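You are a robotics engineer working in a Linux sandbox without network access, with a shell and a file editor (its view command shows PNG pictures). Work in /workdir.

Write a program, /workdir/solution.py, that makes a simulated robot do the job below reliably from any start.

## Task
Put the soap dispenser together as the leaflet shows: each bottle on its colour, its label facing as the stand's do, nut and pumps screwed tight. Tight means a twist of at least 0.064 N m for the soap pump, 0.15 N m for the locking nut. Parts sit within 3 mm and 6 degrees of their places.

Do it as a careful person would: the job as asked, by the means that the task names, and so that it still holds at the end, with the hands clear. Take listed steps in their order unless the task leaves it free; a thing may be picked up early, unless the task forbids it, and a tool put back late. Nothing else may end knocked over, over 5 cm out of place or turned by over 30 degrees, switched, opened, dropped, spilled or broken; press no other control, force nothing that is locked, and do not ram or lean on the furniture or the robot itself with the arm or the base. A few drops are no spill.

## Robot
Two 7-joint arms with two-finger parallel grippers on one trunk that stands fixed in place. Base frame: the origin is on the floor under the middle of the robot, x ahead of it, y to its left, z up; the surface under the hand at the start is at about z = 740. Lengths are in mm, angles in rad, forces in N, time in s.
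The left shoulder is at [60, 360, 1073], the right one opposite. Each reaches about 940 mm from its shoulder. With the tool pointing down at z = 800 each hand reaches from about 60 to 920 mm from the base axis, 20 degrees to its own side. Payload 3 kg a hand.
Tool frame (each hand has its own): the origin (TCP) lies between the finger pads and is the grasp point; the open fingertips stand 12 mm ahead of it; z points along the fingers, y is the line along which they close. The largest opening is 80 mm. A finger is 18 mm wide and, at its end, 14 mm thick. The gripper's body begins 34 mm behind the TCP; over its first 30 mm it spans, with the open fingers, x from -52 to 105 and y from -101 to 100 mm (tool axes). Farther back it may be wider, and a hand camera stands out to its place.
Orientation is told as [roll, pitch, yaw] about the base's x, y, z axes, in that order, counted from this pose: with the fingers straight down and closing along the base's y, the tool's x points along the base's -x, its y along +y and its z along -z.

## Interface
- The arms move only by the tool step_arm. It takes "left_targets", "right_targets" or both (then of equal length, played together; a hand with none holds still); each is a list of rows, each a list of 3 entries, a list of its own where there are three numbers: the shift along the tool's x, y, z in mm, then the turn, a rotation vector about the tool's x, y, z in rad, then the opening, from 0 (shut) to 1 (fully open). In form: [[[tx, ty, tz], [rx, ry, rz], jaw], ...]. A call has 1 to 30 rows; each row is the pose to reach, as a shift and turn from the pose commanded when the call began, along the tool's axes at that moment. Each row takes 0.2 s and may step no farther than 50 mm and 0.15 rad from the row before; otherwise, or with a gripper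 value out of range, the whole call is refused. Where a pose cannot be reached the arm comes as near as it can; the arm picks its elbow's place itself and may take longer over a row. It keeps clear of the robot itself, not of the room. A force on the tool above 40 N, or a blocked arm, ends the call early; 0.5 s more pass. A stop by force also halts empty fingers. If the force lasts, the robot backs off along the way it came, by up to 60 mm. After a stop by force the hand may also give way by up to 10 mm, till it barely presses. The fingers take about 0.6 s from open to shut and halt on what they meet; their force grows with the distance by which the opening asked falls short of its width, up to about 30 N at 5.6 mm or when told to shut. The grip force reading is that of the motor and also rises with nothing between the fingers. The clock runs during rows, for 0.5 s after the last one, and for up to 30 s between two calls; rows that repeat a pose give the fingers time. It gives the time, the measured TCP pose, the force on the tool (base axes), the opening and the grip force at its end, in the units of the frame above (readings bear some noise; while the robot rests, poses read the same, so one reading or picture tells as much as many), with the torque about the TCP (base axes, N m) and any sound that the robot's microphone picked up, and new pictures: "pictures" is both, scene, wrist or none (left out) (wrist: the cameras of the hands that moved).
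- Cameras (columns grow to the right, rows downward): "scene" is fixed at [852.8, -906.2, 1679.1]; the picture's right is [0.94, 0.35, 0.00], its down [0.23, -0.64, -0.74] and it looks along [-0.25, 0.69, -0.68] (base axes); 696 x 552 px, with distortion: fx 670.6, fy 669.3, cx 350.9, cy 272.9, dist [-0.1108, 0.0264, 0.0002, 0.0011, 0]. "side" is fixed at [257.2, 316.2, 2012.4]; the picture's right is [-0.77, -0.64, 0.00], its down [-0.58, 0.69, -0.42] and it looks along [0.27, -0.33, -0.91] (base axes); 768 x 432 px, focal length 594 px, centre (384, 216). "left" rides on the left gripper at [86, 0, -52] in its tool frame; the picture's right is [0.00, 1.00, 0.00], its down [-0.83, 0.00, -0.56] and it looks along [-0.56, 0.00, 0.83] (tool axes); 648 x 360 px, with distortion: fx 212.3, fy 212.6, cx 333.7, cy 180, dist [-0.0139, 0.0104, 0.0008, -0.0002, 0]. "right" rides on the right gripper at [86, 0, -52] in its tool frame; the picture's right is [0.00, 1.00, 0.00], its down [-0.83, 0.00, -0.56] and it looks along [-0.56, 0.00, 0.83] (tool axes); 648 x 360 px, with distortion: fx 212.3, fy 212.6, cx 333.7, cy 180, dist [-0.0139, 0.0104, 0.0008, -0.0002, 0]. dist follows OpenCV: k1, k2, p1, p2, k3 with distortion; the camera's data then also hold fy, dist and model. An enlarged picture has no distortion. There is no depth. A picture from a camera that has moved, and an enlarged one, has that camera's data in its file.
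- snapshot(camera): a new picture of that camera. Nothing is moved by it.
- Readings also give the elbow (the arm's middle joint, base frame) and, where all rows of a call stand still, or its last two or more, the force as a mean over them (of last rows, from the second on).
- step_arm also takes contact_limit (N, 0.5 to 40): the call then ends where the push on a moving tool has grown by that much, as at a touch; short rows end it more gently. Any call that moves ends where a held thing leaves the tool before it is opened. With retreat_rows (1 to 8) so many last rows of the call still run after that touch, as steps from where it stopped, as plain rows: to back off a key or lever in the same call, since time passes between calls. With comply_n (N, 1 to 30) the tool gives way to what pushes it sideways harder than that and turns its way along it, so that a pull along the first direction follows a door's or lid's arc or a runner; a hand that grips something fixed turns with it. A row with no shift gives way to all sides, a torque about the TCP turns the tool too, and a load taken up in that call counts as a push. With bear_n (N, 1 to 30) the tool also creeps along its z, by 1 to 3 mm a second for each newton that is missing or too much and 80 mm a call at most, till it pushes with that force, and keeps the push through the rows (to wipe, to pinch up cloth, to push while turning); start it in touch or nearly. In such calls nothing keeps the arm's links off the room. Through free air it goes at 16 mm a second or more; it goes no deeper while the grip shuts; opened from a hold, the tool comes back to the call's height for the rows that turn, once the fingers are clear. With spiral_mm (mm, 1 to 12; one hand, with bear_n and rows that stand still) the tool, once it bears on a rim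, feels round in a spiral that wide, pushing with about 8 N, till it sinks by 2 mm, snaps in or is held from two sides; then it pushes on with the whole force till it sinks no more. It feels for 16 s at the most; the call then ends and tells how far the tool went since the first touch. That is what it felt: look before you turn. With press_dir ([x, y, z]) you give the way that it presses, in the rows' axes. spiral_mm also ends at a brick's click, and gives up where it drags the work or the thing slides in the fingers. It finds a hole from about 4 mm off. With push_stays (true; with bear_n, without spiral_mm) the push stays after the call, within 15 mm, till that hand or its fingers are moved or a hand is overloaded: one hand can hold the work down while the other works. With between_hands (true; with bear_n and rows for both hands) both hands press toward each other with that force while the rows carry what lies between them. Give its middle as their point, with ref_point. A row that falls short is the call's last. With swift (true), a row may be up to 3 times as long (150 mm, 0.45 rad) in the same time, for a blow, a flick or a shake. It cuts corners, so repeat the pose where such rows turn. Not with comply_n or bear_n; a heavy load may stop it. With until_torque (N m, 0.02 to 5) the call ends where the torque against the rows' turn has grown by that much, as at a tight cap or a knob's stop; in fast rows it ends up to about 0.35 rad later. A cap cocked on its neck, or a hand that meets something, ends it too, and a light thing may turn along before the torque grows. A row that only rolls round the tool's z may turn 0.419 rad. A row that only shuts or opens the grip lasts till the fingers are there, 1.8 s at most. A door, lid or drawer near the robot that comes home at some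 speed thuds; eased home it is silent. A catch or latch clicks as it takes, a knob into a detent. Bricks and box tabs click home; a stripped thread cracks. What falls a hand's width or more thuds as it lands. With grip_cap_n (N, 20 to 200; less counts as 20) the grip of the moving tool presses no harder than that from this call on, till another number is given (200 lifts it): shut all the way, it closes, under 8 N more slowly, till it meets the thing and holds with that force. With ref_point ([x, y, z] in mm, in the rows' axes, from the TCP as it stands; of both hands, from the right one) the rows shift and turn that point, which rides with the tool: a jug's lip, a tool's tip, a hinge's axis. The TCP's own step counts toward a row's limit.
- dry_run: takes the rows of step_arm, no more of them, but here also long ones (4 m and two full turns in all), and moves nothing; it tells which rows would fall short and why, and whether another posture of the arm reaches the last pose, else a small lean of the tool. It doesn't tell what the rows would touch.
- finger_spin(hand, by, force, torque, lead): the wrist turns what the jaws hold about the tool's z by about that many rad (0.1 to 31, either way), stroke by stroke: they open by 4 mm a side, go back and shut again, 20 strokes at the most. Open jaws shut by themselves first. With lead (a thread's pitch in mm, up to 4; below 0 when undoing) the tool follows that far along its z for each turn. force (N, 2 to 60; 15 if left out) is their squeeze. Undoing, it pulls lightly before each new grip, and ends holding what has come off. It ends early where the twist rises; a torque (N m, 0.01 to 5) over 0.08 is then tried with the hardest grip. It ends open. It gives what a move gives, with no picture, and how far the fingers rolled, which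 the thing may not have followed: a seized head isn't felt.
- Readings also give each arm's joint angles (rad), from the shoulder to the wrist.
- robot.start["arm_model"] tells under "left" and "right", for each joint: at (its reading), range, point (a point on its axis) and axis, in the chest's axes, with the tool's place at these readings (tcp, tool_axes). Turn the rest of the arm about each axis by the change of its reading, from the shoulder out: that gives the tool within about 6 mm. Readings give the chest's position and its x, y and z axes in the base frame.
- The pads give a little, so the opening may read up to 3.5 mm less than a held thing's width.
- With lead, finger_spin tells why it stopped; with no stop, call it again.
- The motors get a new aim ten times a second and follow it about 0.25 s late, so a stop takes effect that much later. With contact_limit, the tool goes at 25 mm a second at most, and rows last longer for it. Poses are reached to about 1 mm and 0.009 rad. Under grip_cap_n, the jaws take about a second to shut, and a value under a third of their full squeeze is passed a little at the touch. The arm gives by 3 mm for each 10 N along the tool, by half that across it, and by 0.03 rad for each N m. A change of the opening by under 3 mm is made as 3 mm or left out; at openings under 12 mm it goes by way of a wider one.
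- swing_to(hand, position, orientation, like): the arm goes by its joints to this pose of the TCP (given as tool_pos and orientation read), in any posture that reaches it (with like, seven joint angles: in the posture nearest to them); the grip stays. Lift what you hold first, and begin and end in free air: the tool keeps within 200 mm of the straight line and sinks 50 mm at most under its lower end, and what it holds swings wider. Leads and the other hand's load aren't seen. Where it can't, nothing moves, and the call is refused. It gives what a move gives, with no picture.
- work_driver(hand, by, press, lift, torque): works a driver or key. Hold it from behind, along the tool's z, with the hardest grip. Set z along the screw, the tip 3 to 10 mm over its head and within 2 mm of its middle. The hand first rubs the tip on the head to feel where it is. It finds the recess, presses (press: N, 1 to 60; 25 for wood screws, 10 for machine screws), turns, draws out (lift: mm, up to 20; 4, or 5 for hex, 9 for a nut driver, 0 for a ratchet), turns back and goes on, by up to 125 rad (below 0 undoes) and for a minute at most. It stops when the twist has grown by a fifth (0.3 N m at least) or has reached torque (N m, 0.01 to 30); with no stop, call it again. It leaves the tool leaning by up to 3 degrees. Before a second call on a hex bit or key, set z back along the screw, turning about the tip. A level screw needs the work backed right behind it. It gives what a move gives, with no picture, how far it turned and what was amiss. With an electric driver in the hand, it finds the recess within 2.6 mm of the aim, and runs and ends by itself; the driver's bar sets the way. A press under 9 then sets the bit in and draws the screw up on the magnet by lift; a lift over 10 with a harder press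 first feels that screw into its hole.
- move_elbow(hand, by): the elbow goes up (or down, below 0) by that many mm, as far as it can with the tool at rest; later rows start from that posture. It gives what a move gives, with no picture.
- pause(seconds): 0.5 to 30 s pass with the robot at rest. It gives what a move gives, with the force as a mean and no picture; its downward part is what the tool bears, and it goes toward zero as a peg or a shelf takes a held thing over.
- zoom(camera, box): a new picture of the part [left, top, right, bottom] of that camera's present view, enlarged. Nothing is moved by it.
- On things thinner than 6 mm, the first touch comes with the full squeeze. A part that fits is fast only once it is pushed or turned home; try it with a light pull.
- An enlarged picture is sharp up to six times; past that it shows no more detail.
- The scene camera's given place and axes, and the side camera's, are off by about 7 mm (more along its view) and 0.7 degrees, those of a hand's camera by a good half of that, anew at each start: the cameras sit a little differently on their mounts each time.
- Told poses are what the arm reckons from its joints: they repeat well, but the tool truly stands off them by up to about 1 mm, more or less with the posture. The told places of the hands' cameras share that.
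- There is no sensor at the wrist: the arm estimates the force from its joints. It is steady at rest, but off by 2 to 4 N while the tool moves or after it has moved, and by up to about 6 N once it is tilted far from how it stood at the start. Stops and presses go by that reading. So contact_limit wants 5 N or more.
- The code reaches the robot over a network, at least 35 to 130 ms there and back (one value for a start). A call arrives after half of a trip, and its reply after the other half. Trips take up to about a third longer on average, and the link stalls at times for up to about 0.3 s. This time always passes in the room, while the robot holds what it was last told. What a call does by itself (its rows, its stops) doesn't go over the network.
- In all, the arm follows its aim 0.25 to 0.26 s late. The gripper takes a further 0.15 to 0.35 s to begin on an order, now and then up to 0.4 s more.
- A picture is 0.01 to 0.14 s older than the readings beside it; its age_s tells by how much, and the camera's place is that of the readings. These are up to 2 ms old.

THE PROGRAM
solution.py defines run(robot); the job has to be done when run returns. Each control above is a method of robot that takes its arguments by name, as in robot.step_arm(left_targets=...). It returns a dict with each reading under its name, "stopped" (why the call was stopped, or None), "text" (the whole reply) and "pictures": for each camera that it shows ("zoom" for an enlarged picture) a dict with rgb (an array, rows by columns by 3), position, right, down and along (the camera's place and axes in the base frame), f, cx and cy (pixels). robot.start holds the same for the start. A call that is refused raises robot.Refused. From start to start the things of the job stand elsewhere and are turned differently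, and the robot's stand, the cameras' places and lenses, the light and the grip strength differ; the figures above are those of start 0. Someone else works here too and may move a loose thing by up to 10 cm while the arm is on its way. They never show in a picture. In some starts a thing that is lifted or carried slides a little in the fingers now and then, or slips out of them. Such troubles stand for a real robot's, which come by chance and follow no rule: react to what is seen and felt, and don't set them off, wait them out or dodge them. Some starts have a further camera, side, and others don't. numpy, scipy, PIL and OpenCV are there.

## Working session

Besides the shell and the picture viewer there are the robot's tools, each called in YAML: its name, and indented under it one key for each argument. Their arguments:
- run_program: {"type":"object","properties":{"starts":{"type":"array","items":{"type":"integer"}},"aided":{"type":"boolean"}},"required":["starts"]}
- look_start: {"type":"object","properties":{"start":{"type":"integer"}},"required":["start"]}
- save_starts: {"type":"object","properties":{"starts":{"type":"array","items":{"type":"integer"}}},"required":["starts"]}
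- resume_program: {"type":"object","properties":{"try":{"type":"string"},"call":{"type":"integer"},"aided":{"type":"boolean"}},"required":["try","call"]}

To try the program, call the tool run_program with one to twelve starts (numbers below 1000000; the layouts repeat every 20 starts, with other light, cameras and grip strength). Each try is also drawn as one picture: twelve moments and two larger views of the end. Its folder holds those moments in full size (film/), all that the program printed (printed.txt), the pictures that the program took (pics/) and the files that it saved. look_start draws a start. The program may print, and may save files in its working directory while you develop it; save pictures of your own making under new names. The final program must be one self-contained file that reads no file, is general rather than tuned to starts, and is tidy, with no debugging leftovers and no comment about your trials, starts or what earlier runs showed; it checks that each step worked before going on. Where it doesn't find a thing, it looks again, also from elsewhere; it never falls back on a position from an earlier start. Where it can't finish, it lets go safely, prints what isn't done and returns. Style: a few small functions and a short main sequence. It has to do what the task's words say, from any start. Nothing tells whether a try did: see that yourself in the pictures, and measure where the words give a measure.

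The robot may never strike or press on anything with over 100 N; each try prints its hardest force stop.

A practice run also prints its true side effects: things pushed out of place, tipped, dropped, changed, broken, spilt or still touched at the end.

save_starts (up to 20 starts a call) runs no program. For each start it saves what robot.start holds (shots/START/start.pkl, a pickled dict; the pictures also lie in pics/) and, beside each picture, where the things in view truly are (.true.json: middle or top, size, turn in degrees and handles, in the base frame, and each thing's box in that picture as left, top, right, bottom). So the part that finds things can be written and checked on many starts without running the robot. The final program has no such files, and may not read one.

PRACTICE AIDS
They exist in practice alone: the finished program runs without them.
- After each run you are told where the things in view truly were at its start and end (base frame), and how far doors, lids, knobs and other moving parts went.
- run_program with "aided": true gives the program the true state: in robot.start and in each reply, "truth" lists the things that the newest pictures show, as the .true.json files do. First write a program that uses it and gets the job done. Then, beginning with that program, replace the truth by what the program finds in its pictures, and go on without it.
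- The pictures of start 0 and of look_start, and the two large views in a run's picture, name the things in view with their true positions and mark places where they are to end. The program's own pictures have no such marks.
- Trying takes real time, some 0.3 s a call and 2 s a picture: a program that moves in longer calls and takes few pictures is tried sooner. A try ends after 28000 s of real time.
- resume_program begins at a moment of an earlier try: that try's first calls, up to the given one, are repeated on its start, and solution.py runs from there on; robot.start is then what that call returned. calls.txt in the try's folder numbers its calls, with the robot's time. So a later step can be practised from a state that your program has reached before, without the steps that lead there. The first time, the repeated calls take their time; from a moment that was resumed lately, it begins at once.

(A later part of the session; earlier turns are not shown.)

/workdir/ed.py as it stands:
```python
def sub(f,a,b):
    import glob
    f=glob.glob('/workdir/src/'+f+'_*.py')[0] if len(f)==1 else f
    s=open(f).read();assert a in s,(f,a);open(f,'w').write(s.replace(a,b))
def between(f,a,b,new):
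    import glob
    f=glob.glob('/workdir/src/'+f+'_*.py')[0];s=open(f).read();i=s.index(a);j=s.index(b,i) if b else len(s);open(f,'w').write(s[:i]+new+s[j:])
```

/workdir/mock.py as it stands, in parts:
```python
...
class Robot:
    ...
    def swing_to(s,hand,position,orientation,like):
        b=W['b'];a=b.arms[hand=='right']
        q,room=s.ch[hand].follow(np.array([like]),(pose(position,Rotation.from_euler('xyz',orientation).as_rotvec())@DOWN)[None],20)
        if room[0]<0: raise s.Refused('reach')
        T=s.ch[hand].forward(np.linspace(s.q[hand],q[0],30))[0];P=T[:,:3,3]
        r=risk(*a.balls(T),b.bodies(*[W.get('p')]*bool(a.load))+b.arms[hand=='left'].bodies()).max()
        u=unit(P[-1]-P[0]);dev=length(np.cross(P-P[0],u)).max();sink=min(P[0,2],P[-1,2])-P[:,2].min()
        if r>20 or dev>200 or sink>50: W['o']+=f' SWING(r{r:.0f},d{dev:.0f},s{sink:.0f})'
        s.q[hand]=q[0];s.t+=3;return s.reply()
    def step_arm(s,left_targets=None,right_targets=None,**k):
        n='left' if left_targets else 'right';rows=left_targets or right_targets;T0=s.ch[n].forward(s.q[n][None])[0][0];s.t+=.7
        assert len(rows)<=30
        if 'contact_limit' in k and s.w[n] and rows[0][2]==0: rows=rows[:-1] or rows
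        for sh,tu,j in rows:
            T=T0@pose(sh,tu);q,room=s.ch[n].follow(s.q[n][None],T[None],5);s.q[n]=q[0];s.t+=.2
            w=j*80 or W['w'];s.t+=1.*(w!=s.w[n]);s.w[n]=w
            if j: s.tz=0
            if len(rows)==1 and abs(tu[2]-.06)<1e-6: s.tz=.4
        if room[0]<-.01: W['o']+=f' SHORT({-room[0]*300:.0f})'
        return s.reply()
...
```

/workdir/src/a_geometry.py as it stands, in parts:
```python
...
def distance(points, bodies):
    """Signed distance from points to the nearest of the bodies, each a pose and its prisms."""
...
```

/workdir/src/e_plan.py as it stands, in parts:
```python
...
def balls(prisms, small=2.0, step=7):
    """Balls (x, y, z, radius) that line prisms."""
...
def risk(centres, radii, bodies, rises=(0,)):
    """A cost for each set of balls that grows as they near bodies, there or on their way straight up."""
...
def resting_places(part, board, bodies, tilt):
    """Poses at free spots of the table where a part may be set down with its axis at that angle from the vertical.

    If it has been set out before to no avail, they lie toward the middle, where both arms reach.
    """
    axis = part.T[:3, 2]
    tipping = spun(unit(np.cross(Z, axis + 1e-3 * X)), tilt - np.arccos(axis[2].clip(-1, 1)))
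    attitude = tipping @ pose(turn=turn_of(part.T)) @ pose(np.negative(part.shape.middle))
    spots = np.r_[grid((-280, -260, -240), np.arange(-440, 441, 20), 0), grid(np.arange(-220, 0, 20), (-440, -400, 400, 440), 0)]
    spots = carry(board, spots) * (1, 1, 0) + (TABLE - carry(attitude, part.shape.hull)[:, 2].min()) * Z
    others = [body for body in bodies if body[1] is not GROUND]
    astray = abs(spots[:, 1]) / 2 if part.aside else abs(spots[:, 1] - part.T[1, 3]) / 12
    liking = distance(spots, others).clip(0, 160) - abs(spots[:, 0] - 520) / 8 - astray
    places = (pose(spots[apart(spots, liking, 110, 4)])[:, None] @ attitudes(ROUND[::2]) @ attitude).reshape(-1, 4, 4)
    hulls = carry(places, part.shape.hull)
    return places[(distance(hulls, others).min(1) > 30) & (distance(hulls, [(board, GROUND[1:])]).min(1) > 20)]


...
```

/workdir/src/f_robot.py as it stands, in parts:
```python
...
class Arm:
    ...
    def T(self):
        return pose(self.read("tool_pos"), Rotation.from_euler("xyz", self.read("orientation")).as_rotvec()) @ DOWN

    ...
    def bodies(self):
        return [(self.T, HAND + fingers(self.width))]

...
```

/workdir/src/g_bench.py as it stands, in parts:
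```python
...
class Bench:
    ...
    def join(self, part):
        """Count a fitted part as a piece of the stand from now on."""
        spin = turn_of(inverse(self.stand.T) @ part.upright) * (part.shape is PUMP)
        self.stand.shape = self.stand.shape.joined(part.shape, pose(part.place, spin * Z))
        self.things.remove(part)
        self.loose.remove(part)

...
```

```bash
cd /workdir && cat > e.py <<'E'
from ed import *
sub('e','''    astray = abs(spots[:, 1]) / 2 if part.aside else abs(spots[:, 1] - part.T[1, 3]) / 12
    liking = distance(spots, others).clip(0, 160) - abs(spots[:, 0] - 520) / 8 - astray
''','''    if part.aside:
        spots = spots[abs(spots[:, 1]) < 260]
    liking = distance(spots, others).clip(0, 160) - abs(spots[:, 0] - 520) / 8 - abs(spots[:, 1] - part.T[1, 3]) / 12
''')
sub('mock.py',"W['o']+=f' SWING(r{r:.0f},d{dev:.0f},s{sink:.0f})'","W['o']+=f' SWING(r{r:.0f},d{dev:.0f},s{sink:.0f})'+(f' {hand} {P[0]}>{P[-1]} z{T[0,:3,2]} '+str([int(risk(*a.balls(T),[x]).max()) for x in b.bodies()+b.arms[hand=='left'].bodies()])+str(risk(*a.balls(T),b.bodies()).argmax())+' '.join(f.name for f in traceback.extract_stack()[-7:-2]))*('V' in os.environ)")
sub('mock.py',"W['o']+=f' SHORT({-room[0]*300:.0f})'","W['o']+=f' SHORT({-room[0]*300:.0f})'+(f' {n} {T0[:3,3]}>{T[:3,3]} z{T[:3,2]} q{q[0]} '+' '.join(f.name for f in traceback.extract_stack()[-8:-3]))*('V' in os.environ)")
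E
python3 e.py; V=1 python3 newlay.py - 25 53 132 48 155 105 103 20; sed 's/ SEARCH//g' newlay.txt | tr -s ' ' | cut -c1-420
```

```text
25 [705, -90] pu:r30/15 ye:l42/0 bl:l42/0 gr:l42/0 gr:l42/0 gr:r42/0 ba:r52/0 nu:r24/0| pu:l30/25| pu:l30/45| pu:r30/25 pu:r30/35|
53 [755, -90] ba:r52/0 pu:r41/6* ye:l42/0 bl:l42/35 bl:l42/0 bl:r42/0 gr:l42/25 gr:l42/0 gr:r42/0 ba:r52/0 nu:r24/0| pu:r30/15| pu:r30/35| pu:r30/35|
132 [755, -90] ba:r52/0 ye:l42/0 bl:r42/0 gr:l42/0 gr:l42/0 gr:r42/0 ba:r52/0 nu:r24/0| pu:r30/0| pu:r5/15 pu:r30/35| pu:r41/15 pu:r30/45|
48 [655, -40] pu:r13/7* ye:l42/0 bl:r42/36 bl:r42/0 gr:l42/0 ba:r52/0 nu:r24/27| pu:r5/0 pu:r30/35| pu:r30/54| pu:l30/55 SWING(r237,d48,s0) left [598.8 280.5 939. ]>[ 652.7 -103.2 1023.7] z[-0.4 0.1 -0.9] [0, 0, 237, 0, 0, 0]21relocate put hover travel swing|
155 [655, -40] ye:l42/55 bl:l42/35 bl:l42/0 gr:l42/0 ba:r52/0 nu:l24/35| pu:r30/23| pu:r30/15| SWING(r113,d24,s20) right [465.5 -91.7 954.6]>[655. -40. 947.] z[ 0.4 -0.3 -0.9] [0, 0, 0, 0, 112, 0, 0]23screw close_in hover travel swing pu:r48/1 pu:r30/45|
105 [655, 60] ye:l42/0 bl:l42/25 bl:l42/0 SHORT(54) left [518.4 338.3 947.1]>[518.3 338.5 889.6] z[-0. 0. -1.] q[ 2.2 -0.1 -2.2 2.5 -0.2 0.5 2.1] shift carry_out close_in move play SHORT(46) left [518.1 338.6 889.9]>[518.3 338.5 889.9] z[-0. 0. -1.] q[ 2.3 -0.1 -2.3 2.5 -0.1 0.5 2.1] carry_out close_in lower move play SHORT(38) left [518.2 338.6 890.1]>[518.3 338.5 844.6] z[-0. 0. -1.] q[ 2.9 -0.2 -2.9 2.5 -0.1 0.4 2
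103 [705, -40] pu:r13/1 ye:l42/0 bl:l42/16 bl:l42/0 gr:r42/0 ba:r52/0 nu:r24/3| pu:r30/15| pu:r30/47| pu:l30/45| SHORT(39) left [ 705. -102. 888.6]>[ 705. -102. 891.6] z[-0. 0. -1.] q[ 0.8 1.1 -0.4 0.8 0.4 1.2 2.1] install screw screw aim_nozzle play
20 [755, -40] ye:l42/8 bl:l42/8 gr:l42/0 gr:l42/0 gr:r42/0 ba:r52/0 nu:r24/2| pu:r30/0| SHORT(24) right [755. 22. 888.6]>[755. 22. 891.6] z[-0. -0. -1.] q[ 0.4 1.1 0.3 0.9 -0.3 1.2 -3.6] install screw screw aim_nozzle play pu:r30/35| pu:r41/0 pu:r30/45|
```

```bash
cd /workdir && ls && wc -l src/* && cat build.sh
```

```text
__pycache__
bak
build.sh
cal.pkl
data.py
debug.py
drop.py
drop1.py
drop2.py
e.py
ed.py
ev.sh
ex_head.py
ex_lib.py
found.pkl
found0.pkl
lg.sh
m1.png
m1.py
m2.py
m3.py
m4.py
measure.py
mock.py
mont.py
mv.py
newlay.py
newlay.txt
newlay0.txt
nz.py
nz2.py
o.png
off.py
pics
runs
rv.py
sh.py
shots
sm.py
solution.py
src
st.py
start0
stress.py
t.png
t1.py
t10.py
t11.py
t12.py
t13.py
t14.py
t15.py
t16.py
t17.py
t18.py
t19.py
t2.py
t20.py
t21.py
t22.py
t23.py
t24.py
t25.py
t3.py
t30.py
t31.py
t32.py
t33.py
t34.py
t35.py
t36.py
t37.py
t38.py
t39.py
t4.py
t40.py
t41.py
t42.py
t5.py
t6.py
t7.py
t8.py
t9.py
tq.py
v
v18.pkl
  105 src/a_geometry.py
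  143 src/b_parts.py
  264 src/c_vision.py
   71 src/d_arm.py
  299 src/e_plan.py
  152 src/f_robot.py
  226 src/g_bench.py
  394 src/h_work.py
 1654 total
#!/bin/bash
# build.sh [final]
cd /workdir; cat src/[a-h]_*.py > solution.py; [ "$1" = final ] || cat debug.py $1 >> solution.py; python3 -m py_compile solution.py && wc -l solution.py
```

```bash
cd /workdir && cat src/a_geometry* src/b_parts* src/c_vision*
```

```text
"""Assemble the soap dispenser: bottles, locking bar, nut, pumps. Lengths in mm, angles in rad."""
from contextlib import suppress
from dataclasses import dataclass, field, replace
from functools import cached_property
from itertools import permutations
from typing import Callable

import cv2
import numpy as np
from scipy import ndimage
from scipy.spatial.transform import Rotation

# ---------------------------------------------------------------- geometry

X, Y, Z = np.eye(3)


def pose(at=(0, 0, 0), turn=(0, 0, 0)):
    """4x4 poses from positions and rotation vectors; both may be batches."""
    at, turn = np.broadcast_arrays(np.array(at, float), np.array(turn, float))
    T = np.zeros(at.shape[:-1] + (4, 4))
    T[..., :3, :3] = Rotation.from_rotvec(turn.reshape(-1, 3).copy()).as_matrix().reshape(at.shape + (3,))
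    T[..., :3, 3], T[..., 3, 3] = at, 1
    return T


def spun(axis, angle):
    return pose(turn=np.multiply.outer(angle, axis))


def inverse(T):
    return np.linalg.inv(T)


def turn_of(R):
    return Rotation.from_matrix(R[..., :3, :3]).as_rotvec()


def carry(T, points):
    return points @ np.swapaxes(T[..., :3, :3], -1, -2) + T[..., None, :3, 3]


def point(T, local):
    return T[..., :3, :3] @ np.array(local, float) + T[..., :3, 3]


def nudged(T, step, pivot=(0, 0, 0)):
    """T shifted and turned (base axes) about a point of its own."""
    middle = point(T, pivot)
    return pose(middle + step[..., :3], step[..., 3:]) @ pose(-middle) @ T


def wrapped(angle):
    return (angle + np.pi) % (2 * np.pi) - np.pi


def length(v):
    return np.linalg.norm(v, axis=-1)


def unit(v):
    return v / np.maximum(length(v), 1e-9)[..., None]


def block(a, b, z0, z1, x=0, y=0, r=0):
    """An upright prism of half widths a and b, its upright edges rounded by r."""
    return x, y, z0, z1, a, b, r


def rod(r, z0, z1, x=0, y=0):
    return block(r, r, z0, z1, x, y, r)


def distance(points, bodies):
    """Signed distance from points to the nearest of the bodies, each a pose and its prisms."""
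    best = np.full(points.shape[:-1], 1e3, np.float32)
    for T, prisms in bodies:
        px, py, pz = np.moveaxis(((points - T[:3, 3]) @ T[:3, :3]).astype(np.float32), -1, 0).copy()
        for x, y, z0, z1, a, b, r in prisms:
            u, v = abs(px - x) - (a - r), abs(py - y) - (b - r)
            side = np.sqrt(u.clip(0) ** 2 + v.clip(0) ** 2) + np.maximum(u, v).clip(None, 0) - r
            end = np.maximum(z0 - pz, pz - z1)
            gap = np.sqrt(side.clip(0) ** 2 + end.clip(0) ** 2) + np.maximum(side, end).clip(None, 0)
            best = np.minimum(best, gap)
    return best


def first_hit(origin, rays, bodies, grow=-0.7):
    """How many ray lengths from the origin each ray meets one of the bodies."""
    best = np.full(len(rays), np.inf, np.float32)
    for T, prisms in bodies:
        x, y, z0, z1, a, b, r = np.float32(prisms).T[..., None]
        ox, oy, oz = np.float32((origin - T[:3, 3]) @ T[:3, :3])
        dx, dy, dz = np.float32(T[:3, :3].T @ rays.T + 1e-7)
        near, far, inset = 0, np.inf, 0.3 * r * (r < a) - grow
        for start, way, half in ((x - ox, dx, a - inset), (y - oy, dy, b - inset), ((z0 + z1) / 2 - oz, dz, (z1 - z0) / 2 + grow)):
            middle, reach = start / way, half / abs(way)
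            near, far = np.maximum(near, middle - reach), np.minimum(far, middle + reach)
        flat = dx ** 2 + dy ** 2
        middle = ((x - ox) * dx + (y - oy) * dy) / flat
        square = (np.where(r < a, a + b, r + grow) ** 2 - ((x - ox) * dy - (y - oy) * dx) ** 2 / flat) / flat
        reach = np.sqrt(np.maximum(square, 0))
        near, far = np.maximum(near, middle - reach), np.minimum(far, middle + reach)
        best = np.minimum(best, np.where((near < far) & (near > 0), near, np.inf).min(0))
    return best


# ---------------------------------------------------------------- the parts' drawings

def outline(*prisms, step=6):
    """Points round the ends of prisms, and the tangents there."""
    points, tangents = [], []
    for x, y, z0, z1, a, b, r in prisms:
        if r == a:
            angle = np.linspace(0, 2 * np.pi, max(6, int(6.3 * r / step)), endpoint=False)
            along = np.c_[-np.sin(angle), np.cos(angle), 0 * angle]
            ring = r * np.cross(along, Z)
        else:
            sides = [(s * way + side * out, way) for way, half, out in ((X, a - r, b * Y), (Y, b - r, a * X))
                     for side in (-1, 1) for s in np.linspace(-half, half, min(int(2 * half / step), 20) + 3)[1:-1]]
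            ring, along = map(np.array, zip(*sides))
        for z in {z0, z1}:
            points.append(ring + (x, y, z))
            tangents.append(along)
    return np.vstack(points), np.vstack(tangents)


def grid(*axes):
    return np.stack(np.meshgrid(*axes, indexing="ij"), -1).reshape(-1, len(axes)).astype(float)


def attitudes(yaws, tilts=0, rolls=0):
    """All combinations of these angles (degrees) as poses."""
    return pose(turn=Rotation.from_euler("ZYZ", grid(yaws, tilts, rolls), degrees=True).as_rotvec())


def darkness(rgb):
    return -np.log(rgb.max(1) + 8)


def greyness(rgb):
    return -np.log(np.ptp(np.log(rgb + 8), axis=1) + 0.1)


@dataclass
class Mark:
    """What tells apart the attitudes in which a part has the same outline."""
    facing: np.ndarray
    points: np.ndarray
    around: np.ndarray
    tone: Callable          # what the points have more of than their surroundings
    contrast: float         # and by how much
    turns: np.ndarray


@dataclass(eq=False)
class Shape:
    solids: list            # prisms that fill it
    edges: list             # prisms whose edges show; those of no height are lines on it
    looks: dict = None      # points of it by what they look like
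    middle: tuple = (0, 0, 0)   # a point that has the first of these looks
    rests: np.ndarray = None    # attitudes in which it may be found
    flat: bool = False      # whether it only ever turns about the vertical
    shading: float = 1.0    # how much brightness counts beside colour at its edges
    crisp: float = 0.4      # the share of its edges that show, at least, where it truly is
    mark: Mark = None

    def __post_init__(self):
        self.rims, self.hull = outline(*self.edges, step=2.5), outline(*self.solids)[0]

    def joined(self, other, T):
        """This shape with another one standing upright in it at T."""
        def placed(prisms):
            return [(*point(T, (x, y, z0)), T[2, 3] + z1, *sizes) for x, y, z0, z1, *sizes in prisms]

        return replace(self, solids=self.solids + placed(other.solids), edges=self.edges + placed(other.edges),
                       looks=self.looks | {look: carry(T, points) for look, points in other.looks.items()})

    def contour(self, eye):
        """Edge points and their tangents as seen from the eye, all in the part's frame."""
        points, tangents = [self.rims[0]], [self.rims[1]]
        for x, y, z0, z1, a, b, r in self.edges:
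            heights = np.outer(np.linspace(z0, z1, min(int(z1 - z0) // 2, 20) + 2)[1:-1], Z)
            corners = np.array([(x + i * (a - r), y + j * (b - r), 0) for i in (-1, 1) for j in (-1, 1)])
            bearing = np.cross(corners.mean(0) - eye, unit((corners - eye) * (1, 1, 0)))[:, 2]
            for side, corner in ((1, corners[bearing.argmax()]), (-1, corners[bearing.argmin()])):
                points.append(corner + side * r * unit(np.cross(Z, corner - eye)) + heights)
                tangents.append(0 * heights + Z)
        return np.vstack(points), np.vstack(tangents)


HUES = {"yellow": (34, 55, 0.45), "blue": (185, 215, 0.3), "green": (68, 115, 0.25)}
PLACES = (62, 0, -62)
ROUND = np.arange(0, 360, 15)

POSTS = [rod(6, 10, 111.4, y=118), rod(6, 10, 111.4, y=-118), rod(3, 111.4, 125, y=-118)]
GROUND = [block(400, 640, -300, -10.6, -55), block(150, 290, -11, 0, -30)]
RACK = Shape(
    solids=[block(95, 18, 0, 78, -5, -215)],
    edges=[block(95, 18, 78, 78, -5, -215), *(rod(3.6, 78, 78, x, -215) for x in (-75, -5, 65))],
    looks={"wood": grid(np.arange(-90, 90, 17), (-226, -204), 78)})
STAND = Shape(
    solids=[block(40, 135, 0, 10), rod(3, 111, 120, y=118), *POSTS, *(block(2, 88, 10, 30, x) for x in (-24, 24)),
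            *(block(24, 2, 10, 30, y=y + wall) for y in PLACES for wall in (-24, 24))],
    edges=[block(40, 135, 10, 10), *POSTS, *(rod(15, 11, 11, y=y) for y in PLACES)],
    middle=(0, 0, 11), rests=attitudes(np.arange(-60, 61, 5)), flat=True, crisp=0.3,
    looks={"paint": grid((0, 6, 11), np.add.outer(PLACES, (-8, 0, 8)).ravel(), 11),
           "plain": grid((-10, 5, 20), (-104, -84, -40, -22, 22, 40, 84, 104), 11)})
WORKPLACE = STAND.joined(RACK, pose())
LEAFLET = Shape(
    solids=[block(3, 211, 0, 308, 2)], edges=[block(0.5, 210, 0, 306)],
    middle=(0, 0, 15), rests=attitudes(np.arange(-15, 16, 3), 30), flat=True,
    looks={"paper": np.r_[grid(0, np.arange(-200, 201, 40), 14), grid(0, (-203, 203), np.arange(20, 120, 12))],
           "plain": np.r_[grid(-9, np.arange(-200, 201, 40), 0), grid(0, (-220, 220), np.arange(5, 50, 5))]})
BAR_TOP = [block(25.6, 132, 15, 15), *(rod(13, 15, 15, y=y) for y in PLACES)]
BAR = Shape(
    solids=[block(26, 132, 0, 15)], edges=[*BAR_TOP, *(rod(4, 15, 15, y=y) for y in (-118, 118))],
    middle=(13, 0, 15), rests=attitudes(np.arange(0, 180, 5)), flat=True, crisp=0.6,
    looks={"edge": outline(*BAR_TOP, step=14)[0]})
NECK = rod(11, 100, 121)
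LABEL = Mark(-X, grid(-21, (-12, -4, 4, 12), (40, 52, 66, 70, 74)), grid(-21, (-12, -4, 4, 12), (84, 87, 90)),
             greyness, 0.7, attitudes(ROUND[::6]))
BOTTLES = {colour: Shape(
    solids=[block(21, 21, 0, 99, r=3), NECK], edges=[block(20.5, 20.5, 3, 99, r=4), NECK, rod(8, 121, 121)],
    middle=(0, 0, 50), rests=attitudes(ROUND, (0, 90)), shading=0.6, mark=LABEL,
    looks={colour: np.r_[grid((-17, 17), (-17, 17), np.arange(5, 96, 15)), grid((-5, 5), (-5, 5), (10, 90, 116))]})
    for colour in HUES}
BORE = Mark(-Z, outline(rod(1.5, 0, 0))[0], outline(rod(5, 0, 0), rod(8, 0, 0), step=3)[0],
            darkness, 0.2, np.array([pose(), pose(15 * Z, np.pi * X)]))
NUT = Shape(
    solids=[rod(12.2, 0, 15), rod(7, 15, 17)], edges=[rod(12.1, 0, 15)], middle=(0, 0, 7.5), shading=0.15, mark=BORE,
    rests=np.r_[attitudes(0), attitudes(ROUND[::4], 40), attitudes(ROUND[:12:2], 90)],
    looks={"brass": outline(rod(9, 3, 12))[0]})
PUMP_SOLIDS = [rod(2.5, 0, 75), rod(15, 75, 94.3), rod(3.8, 94.3, 106.4), rod(10.4, 106.4, 116), block(6, 4, 109, 115, -16)]
PUMP = Shape(
    solids=PUMP_SOLIDS, edges=PUMP_SOLIDS[:-1], middle=(0, 0, 85), rests=attitudes(ROUND, (10, 90)),
    looks={"dark": outline(rod(12, 78, 92), rod(8, 109, 113), step=9)[0], "streak": grid(0, 0, np.arange(64, 0, -4))})
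NOZZLE = Shape(solids=PUMP_SOLIDS, edges=PUMP_SOLIDS[-1:], middle=(0, 0, 111), rests=attitudes(np.arange(0, 360, 6)))

PAD_SOLIDS = [block(8.7, 4.6, -5.6, 8.7, y=y) for y in (-44.9, 44.9)]
PADS = Shape(solids=PAD_SOLIDS, edges=PAD_SOLIDS)
HAND = [block(20, 101, -108, -34), block(11, 15, -80, -45, -41), block(14, 12, -82, -48, 94), block(35, 12, -125, -66, 55),
        rod(44, -280, -107), block(24, 101, -150, -100)]


def fingers(opening):
    return [block(a, b, z0, z1, y=side * (opening / 2 + y)) for side in (-1, 1)
            for a, b, z0, z1, y in ((9, 7, -6, 12, 7), (9.5, 6, -16, -4, 13), (10.5, 9, -34, -15, 16))]


# ---------------------------------------------------------------- seeing

def ramp(value, no, yes):
    return np.clip(2 * (value - no) / (yes - no) - 1, -1, 1)


def disc(size):
    return cv2.getStructuringElement(cv2.MORPH_ELLIPSE, (size, size))


def blot(grey):
    """How much darker a patch is than what lies round it on all sides."""
    grey = cv2.morphologyEx(np.minimum(grey, -0.4), cv2.MORPH_OPEN, disc(5))
    lines = np.ones((1, 61)), np.ones((61, 1)), np.eye(43), np.eye(43)[::-1]
    return np.sort([cv2.morphologyEx(grey, cv2.MORPH_CLOSE, np.uint8(line)) for line in lines], 0)[:2].mean(0) - grey


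def told_pose(picture):
    return pose(picture["position"], turn_of(np.c_[picture["right"], picture["down"], picture["along"]]))


class View:
    """An enlarged picture from a hand's camera."""

    def __init__(self, picture, arm, wide):
        self.rgb, self.arm, self.hand, self.wide = picture["rgb"], arm, arm.bodies(), wide
        self.f, self.centre = picture["f"], np.array([picture["cx"], picture["cy"]]) - 0.5
        self.told, self.tool = told_pose(picture), arm.T

    @property
    def T(self):
        return self.told @ self.arm.mount

    def project(self, local):
        return self.f * local[..., :2] / np.maximum(local[..., 2:], 1) + self.centre

    def shows(self, pixels):
        inside = (pixels > 1) & (pixels < np.array(self.rgb.shape[1::-1]) - 2)
        return inside[..., 0] & inside[..., 1]

    def sees(self, points, bodies):
        eye = self.T[:3, 3]
        seen = self.shows(self.project(carry(inverse(self.T), points)))
        if seen.any():
            seen[seen] = first_hit(eye, points[seen] - eye, [*bodies, *self.hand]) > 1
        return seen

    def has_in_sight(self, shape, T, others):
        return self.sees(carry(T, shape.rims[0]), [(T, shape.solids), *others]).mean() > 0.12

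    def colours(self, points, bodies):
        pixels = self.project(carry(inverse(self.T), points[self.sees(points, bodies)]))
        return self.rgb[tuple(np.round(pixels).astype(int).T[::-1])].astype(float)

    @cached_property
    def likeness(self):
        """For each look, how much each pixel has it, from -1 to 1. The pale table top serves as white."""
        rgb = cv2.GaussianBlur(self.rgb.astype(np.float32), (0, 0), 0.8) + 1
        palest = rgb.min(2)
        low, high = np.percentile(palest, (65, 92))
        rgb /= np.median(rgb[(palest >= low) & (palest <= high)], axis=0)
        hue, strength, value = cv2.split(cv2.cvtColor(rgb, cv2.COLOR_RGB2HSV))
        grey = np.log(rgb.mean(2))

        def tinted(first, last, least):
            return np.minimum(ramp(np.minimum(hue - first, last - hue), -3, 3), ramp(strength, least - 0.08, least + 0.08))

        looks = {colour: tinted(*bounds) for colour, bounds in HUES.items()}
        streak = np.minimum(ramp(cv2.morphologyEx(grey, cv2.MORPH_TOPHAT, disc(9)), 0.03, 0.2), ramp(strength, 0.36, 0.26))
        looks.update(
            paint=np.max(list(looks.values()), 0), wood=tinted(20, 40, 0.35), plain=ramp(strength, 0.25, 0.08),
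            brass=cv2.morphologyEx(tinted(33, 55, 0.35), cv2.MORPH_CLOSE, disc(7)),
            paper=np.minimum(tinted(10, 50, 0.16), ramp(strength, 0.5, 0.4)),
            dark=np.minimum(ramp(blot(grey), 0, 0.45), ramp(strength, 0.55, 0.4)),
            streak=cv2.dilate(np.minimum(streak, ramp(value, 0.3, 0.6)), disc(3)),
            edge=ramp(cv2.morphologyEx(grey, cv2.MORPH_GRADIENT, disc(5)), 0.05, 0.3))
        return {look: cv2.GaussianBlur(image, (0, 0), 1).astype(np.float16) for look, image in looks.items()}

    def depths(self, bodies):
        """The depth of the known bodies at every fourth pixel; what lies beyond them all is left out."""
        rows, columns = (np.arange(2, size, 4) for size in self.rgb.shape[:2])
        rays = (grid(columns, rows, self.f) - (*self.centre, 0)) / self.f @ self.T[:3, :3].T
        depths = first_hit(self.T[:3, 3], rays, [*bodies, *self.hand], 0.5).reshape(len(columns), -1).T
        return np.nan_to_num(depths, posinf=0) if bodies else depths

    def edges_near(self, pixels, across, spread, shading):
        """How far across each contour point an edge lies, and how sure that is."""
        stride = max(0.5, spread / 4)
        steps = stride * np.arange(-14, 15)
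        (left, top), (right, bottom) = np.maximum(0, [pixels.min(0) - 18 * stride, pixels.max(0) + 18 * stride]).astype(int)
        image = cv2.GaussianBlur(np.sqrt(np.float32(self.rgb[top:bottom, left:right])), (0, 0), max(0.7, stride))
        lines = pixels[:, None] - (left, top) + steps[:, None] * across[:, None]
        beside = (1 + stride) * across[:, None, ::-1] * (1, -1)
        profile = sum(cv2.remap(image, np.float32(lines + k * beside), None, cv2.INTER_LINEAR, None, cv2.BORDER_REPLICATE)
                      for k in (-1, 0, 1)) / 3
        change = profile[:, 4:] - profile[:, :-4]
        grey = change.mean(2, keepdims=True)
        energy = length(2 * (change - grey) + shading * grey) ** 2
        peak = (energy[:, 1:-1] >= energy[:, 2:]) & (energy[:, 1:-1] > energy[:, :-2])
        strength = peak * (energy / (energy + 4))[:, 1:-1] * np.exp(-0.5 * (steps[3:-3] / spread) ** 2)
        total = strength.sum(1)
        return strength @ steps[3:-3] / (total + 1e-9), total / (total + 0.15)


def align(shape, views, placed, slack, spreads, others=()):
    """Least-squares values, each within about its slack, that lay the shape's edges on the pictures' edges.

    placed(values, view) gives the poses of the shape and the camera. Also tells the share of edges that show.
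    """
    values, share = np.zeros(len(slack)), 0
    for spread in spreads:
        normal, pull, found = np.diag(1 / np.square(slack)), -values / np.square(slack), []
        for view in views:
            T, camera = np.broadcast_arrays(*placed(values + 1e-4 * np.eye(len(slack) + 1)[:, 1:], view))
            relative, eye = inverse(camera) @ T, camera[0, :3, 3]
            points, tangents = shape.contour(point(inverse(T[0]), eye))
            seen = view.sees(carry(view.T @ relative[0], points), [(view.T @ relative[0], shape.solids), *others])
            if seen.sum() < 8:
                continue
            local = carry(relative, points[seen])
            pixels = view.project(local)
            across = unit(view.project(local[0] + 0.1 * tangents[seen] @ relative[0, :3, :3].T) - pixels[0])[:, ::-1] * (1, -1)
            sigma = max(1.0, spread * view.f / np.median(local[0, :, 2]))
            offset, sure = view.edges_near(pixels[0], across, sigma, shape.shading)
            slope = ((pixels[1:] - pixels[0]) * across).sum(2) / 1e-4
            normal += slope * sure @ slope.T / sigma ** 2
            pull += slope * sure @ offset / sigma ** 2
            found.extend(sure)
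        values += np.linalg.solve(normal, pull)
        share = sum(found) / (len(found) + 10)
    return values, share


def calibrate(stand, views, arms, play, spread):
    """Fit the stand's place and each camera's place on its mount, within that play at the tool, to all pictures at once."""
    def mount(values, arm):
        own = values[..., 6 * arms.index(arm) + 6:]
        return nudged(arm.mount, own[..., :6], inverse(arm.camera @ arm.mount)[:3, 3])

    def placed(values, view):
        return nudged(stand, values[..., :6]), view.told @ mount(values, view.arm)

    slack = [5, 5, 0.02, 1e-5, 1e-5, 0.03] + [play, play, play, 0.01, 0.01, 0.01] * len(arms)
    values, share = align(WORKPLACE, views, placed, slack, np.geomspace(spread, 0.4, 8 + spread))
    for arm in arms:
        arm.mount = mount(values, arm)
    return nudged(stand, values[:6]), share


def zero_on_pads(arm, views):
    """Shift a camera on its mount so that the pads of its open hand show where they are."""
    step, _ = align(PADS, views, lambda step, view: (view.tool, view.T @ pose(step)), (3, 3, 3), np.geomspace(3, 0.2, 10))
    arm.mount = arm.mount @ pose(step)


def fit(shape, T, views, others, slack=(5, 5, 5, 0.2, 0.2, 0.2), spreads=(3, 2, 2, 1.4, 1, 0.7, 0.5, 0.4)):
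    """The pose near T that suits the pictures best, and the share of the edges that show there. Round edges tell no spin."""
    views = [view for view in views if view.sees(carry(T, shape.rims[0]), []).any()]
    values, share = align(shape, views, lambda step, view: (nudged(T, step, shape.middle), view.T), slack, spreads, others)
    if shape in (NUT, PUMP):
        values[3:] -= values[3:] @ T[:3, 2] * T[:3, 2]
    return nudged(T, values, shape.middle), share


def shown(shape, T, views, others, spread=0.4):
    """The share of a shape's edges that show where this pose puts them."""
    return fit(shape, T, views, others, [1e-3] * 6, [spread])[1]


def by_mark(shape, T, views, others):
    """Of the poses with the same outline, the one whose mark shows best, and by how much it beats the next."""
    mark, scores = shape.mark, []
    for turned in T @ mark.turns:
        total, count = 0, 0.3
        for view in views:
            squarely = unit(point(inverse(turned), view.T[:3, 3]) - mark.points.mean(0)) @ mark.facing
            if squarely > 0.2:
                inner, outer = (mark.tone(view.colours(carry(turned, points), others)) for points in (mark.points, mark.around))
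                if len(inner) > 0.4 * len(mark.points) and len(outer) > 2:
                    contrast, weight = np.percentile(inner, 25) - np.percentile(outer, 75), squarely * (0.3 if view.wide else 1)
                    total, count = total + weight * ramp(contrast, 0, mark.contrast), count + weight
        scores.append(total / count)
    return T @ mark.turns[np.argmax(scores)], np.diff(np.sort(scores))[-1]


def by_nozzle(T, views, others):
    """A pump's pose, spun to where the edges of its nozzle show best; in doubt it stays about as it is."""
    views = [view for view in views if view.sees(carry(T, outline(rod(18, 111, 111))[0]), others).any()]
    shares = np.array([shown(NOZZLE, turned, views, others, 0.6) for turned in T @ NOZZLE.rests])
    best = NOZZLE.rests[np.argmax(shares + 0.04 * (NOZZLE.rests[:, 0, 0] > 0.97))]
    offsets = turn_of(inverse(best) @ NOZZLE.rests)[:, 2]
    return T @ best @ spun(Z, np.average(offsets, weights=(abs(offsets) < 0.25) * (shares ** 8 + 1e-12)))


def orient(shape, T, views, others):
    if shape is PUMP:
        return by_nozzle(T, views, others), 1
    return by_mark(shape, T, views, others) if shape.mark else (T, 1)


class Evidence:
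    """What several views say about the look of points that no known body hides."""

    def __init__(self, views, bodies):
        self.bodies = bodies
        self.sights = [(view, inverse(view.T), view.depths(bodies)) for view in views if view.wide]

    def at(self, look, points):
        total, count, listed = 0, 0, points.reshape(-1, 3)
        for view, T, depths in self.sights:
            local = carry(T, listed)
            pixels = view.project(local)
            seen = view.shows(pixels)
            column, row = (pixels.T * seen + 0.5).astype(int)
            seen &= local[:, 2] < depths[row // 4, column // 4]
            total, count = total + seen * view.likeness[look][row, column].astype(np.float32), count + seen
        total[count == 0] = -3 * (distance(listed[count == 0], self.bodies) < 0)
        return (total / (count + 1.5)).reshape(points.shape[:-1])

    def of(self, shape, T):
        return np.mean([self.at(look, carry(T, points)).mean(-1) for look, points in shape.looks.items()], 0)


def apart(points, scores, gap, count):
    """Indices of the best points, none within gap of a better one."""
    order, chosen = np.argsort(-scores)[:20000], []
    while len(order) and len(chosen) < count:
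        chosen.append(order[0])
        order = order[length(points[order] - points[order[0]]) > gap]
    return chosen


def guesses(shape, evidence, spots, count=4):
    """The likeliest distinct poses of a shape whose middle is at one of the spots, by random hill climbing."""
    random = np.random.default_rng(0)
    spots = spots[apart(spots, evidence.at(next(iter(shape.looks)), spots), 7, 400 if shape.flat else 120)]
    T = (pose(spots)[:, None] @ shape.rests @ pose(np.negative(shape.middle))).reshape(-1, 4, 4)
    ends = np.vstack(list(shape.looks.values()))[[0, -1]]
    turn = 1 / length(ends - shape.middle).max()
    scale = np.array([1, 1, 0, 0, 0, turn] if shape.flat else [1, 1, 1, 1.5 * turn, 1.5 * turn, 1.5 * turn])
    score = evidence.of(shape, T)
    for keep, stride in ((60, 6), (30, 4), (16, 2.5), (8, 1.5), (count, 0.8)):
        T = T[apart(carry(T, ends).reshape(-1, 6), score, 22, keep)]
        for _ in range(5):
            steps = random.normal(0, stride, (len(T), 16, 6)) * scale * np.linspace(0, 1, 16)[:, None]
            trials = nudged(T[:, None], steps, shape.middle)
            scores = evidence.of(shape, trials)
            T, score = trials[range(len(T)), scores.argmax(1)], scores.max(1)
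    return T[np.argsort(-score)]


def find(shape, views, spots, others, last):
    """The best pose of a shape among the spots or at its last pose, and a score from -1 to 1."""
    evidence = Evidence(views, others)
    slack = (5, 5, 1, 0.003, 0.003, 0.1) if shape.flat else (3, 3, 3, 0.3, 0.3, 0.3)

    def best(poses):
        fits = [fit(shape, T, views, others, slack) for T in poses if T is not None]
        return max(((T, (evidence.of(shape, T) + 2 * share - 1) / 2) for T, share in fits), key=lambda found: found[1])

    T, score = best([*guesses(shape, evidence, spots), last])
    return best(pose(point(T, NUT.middle)) @ NUT.rests @ pose(np.negative(NUT.middle))) if shape is NUT else (T, score)
```

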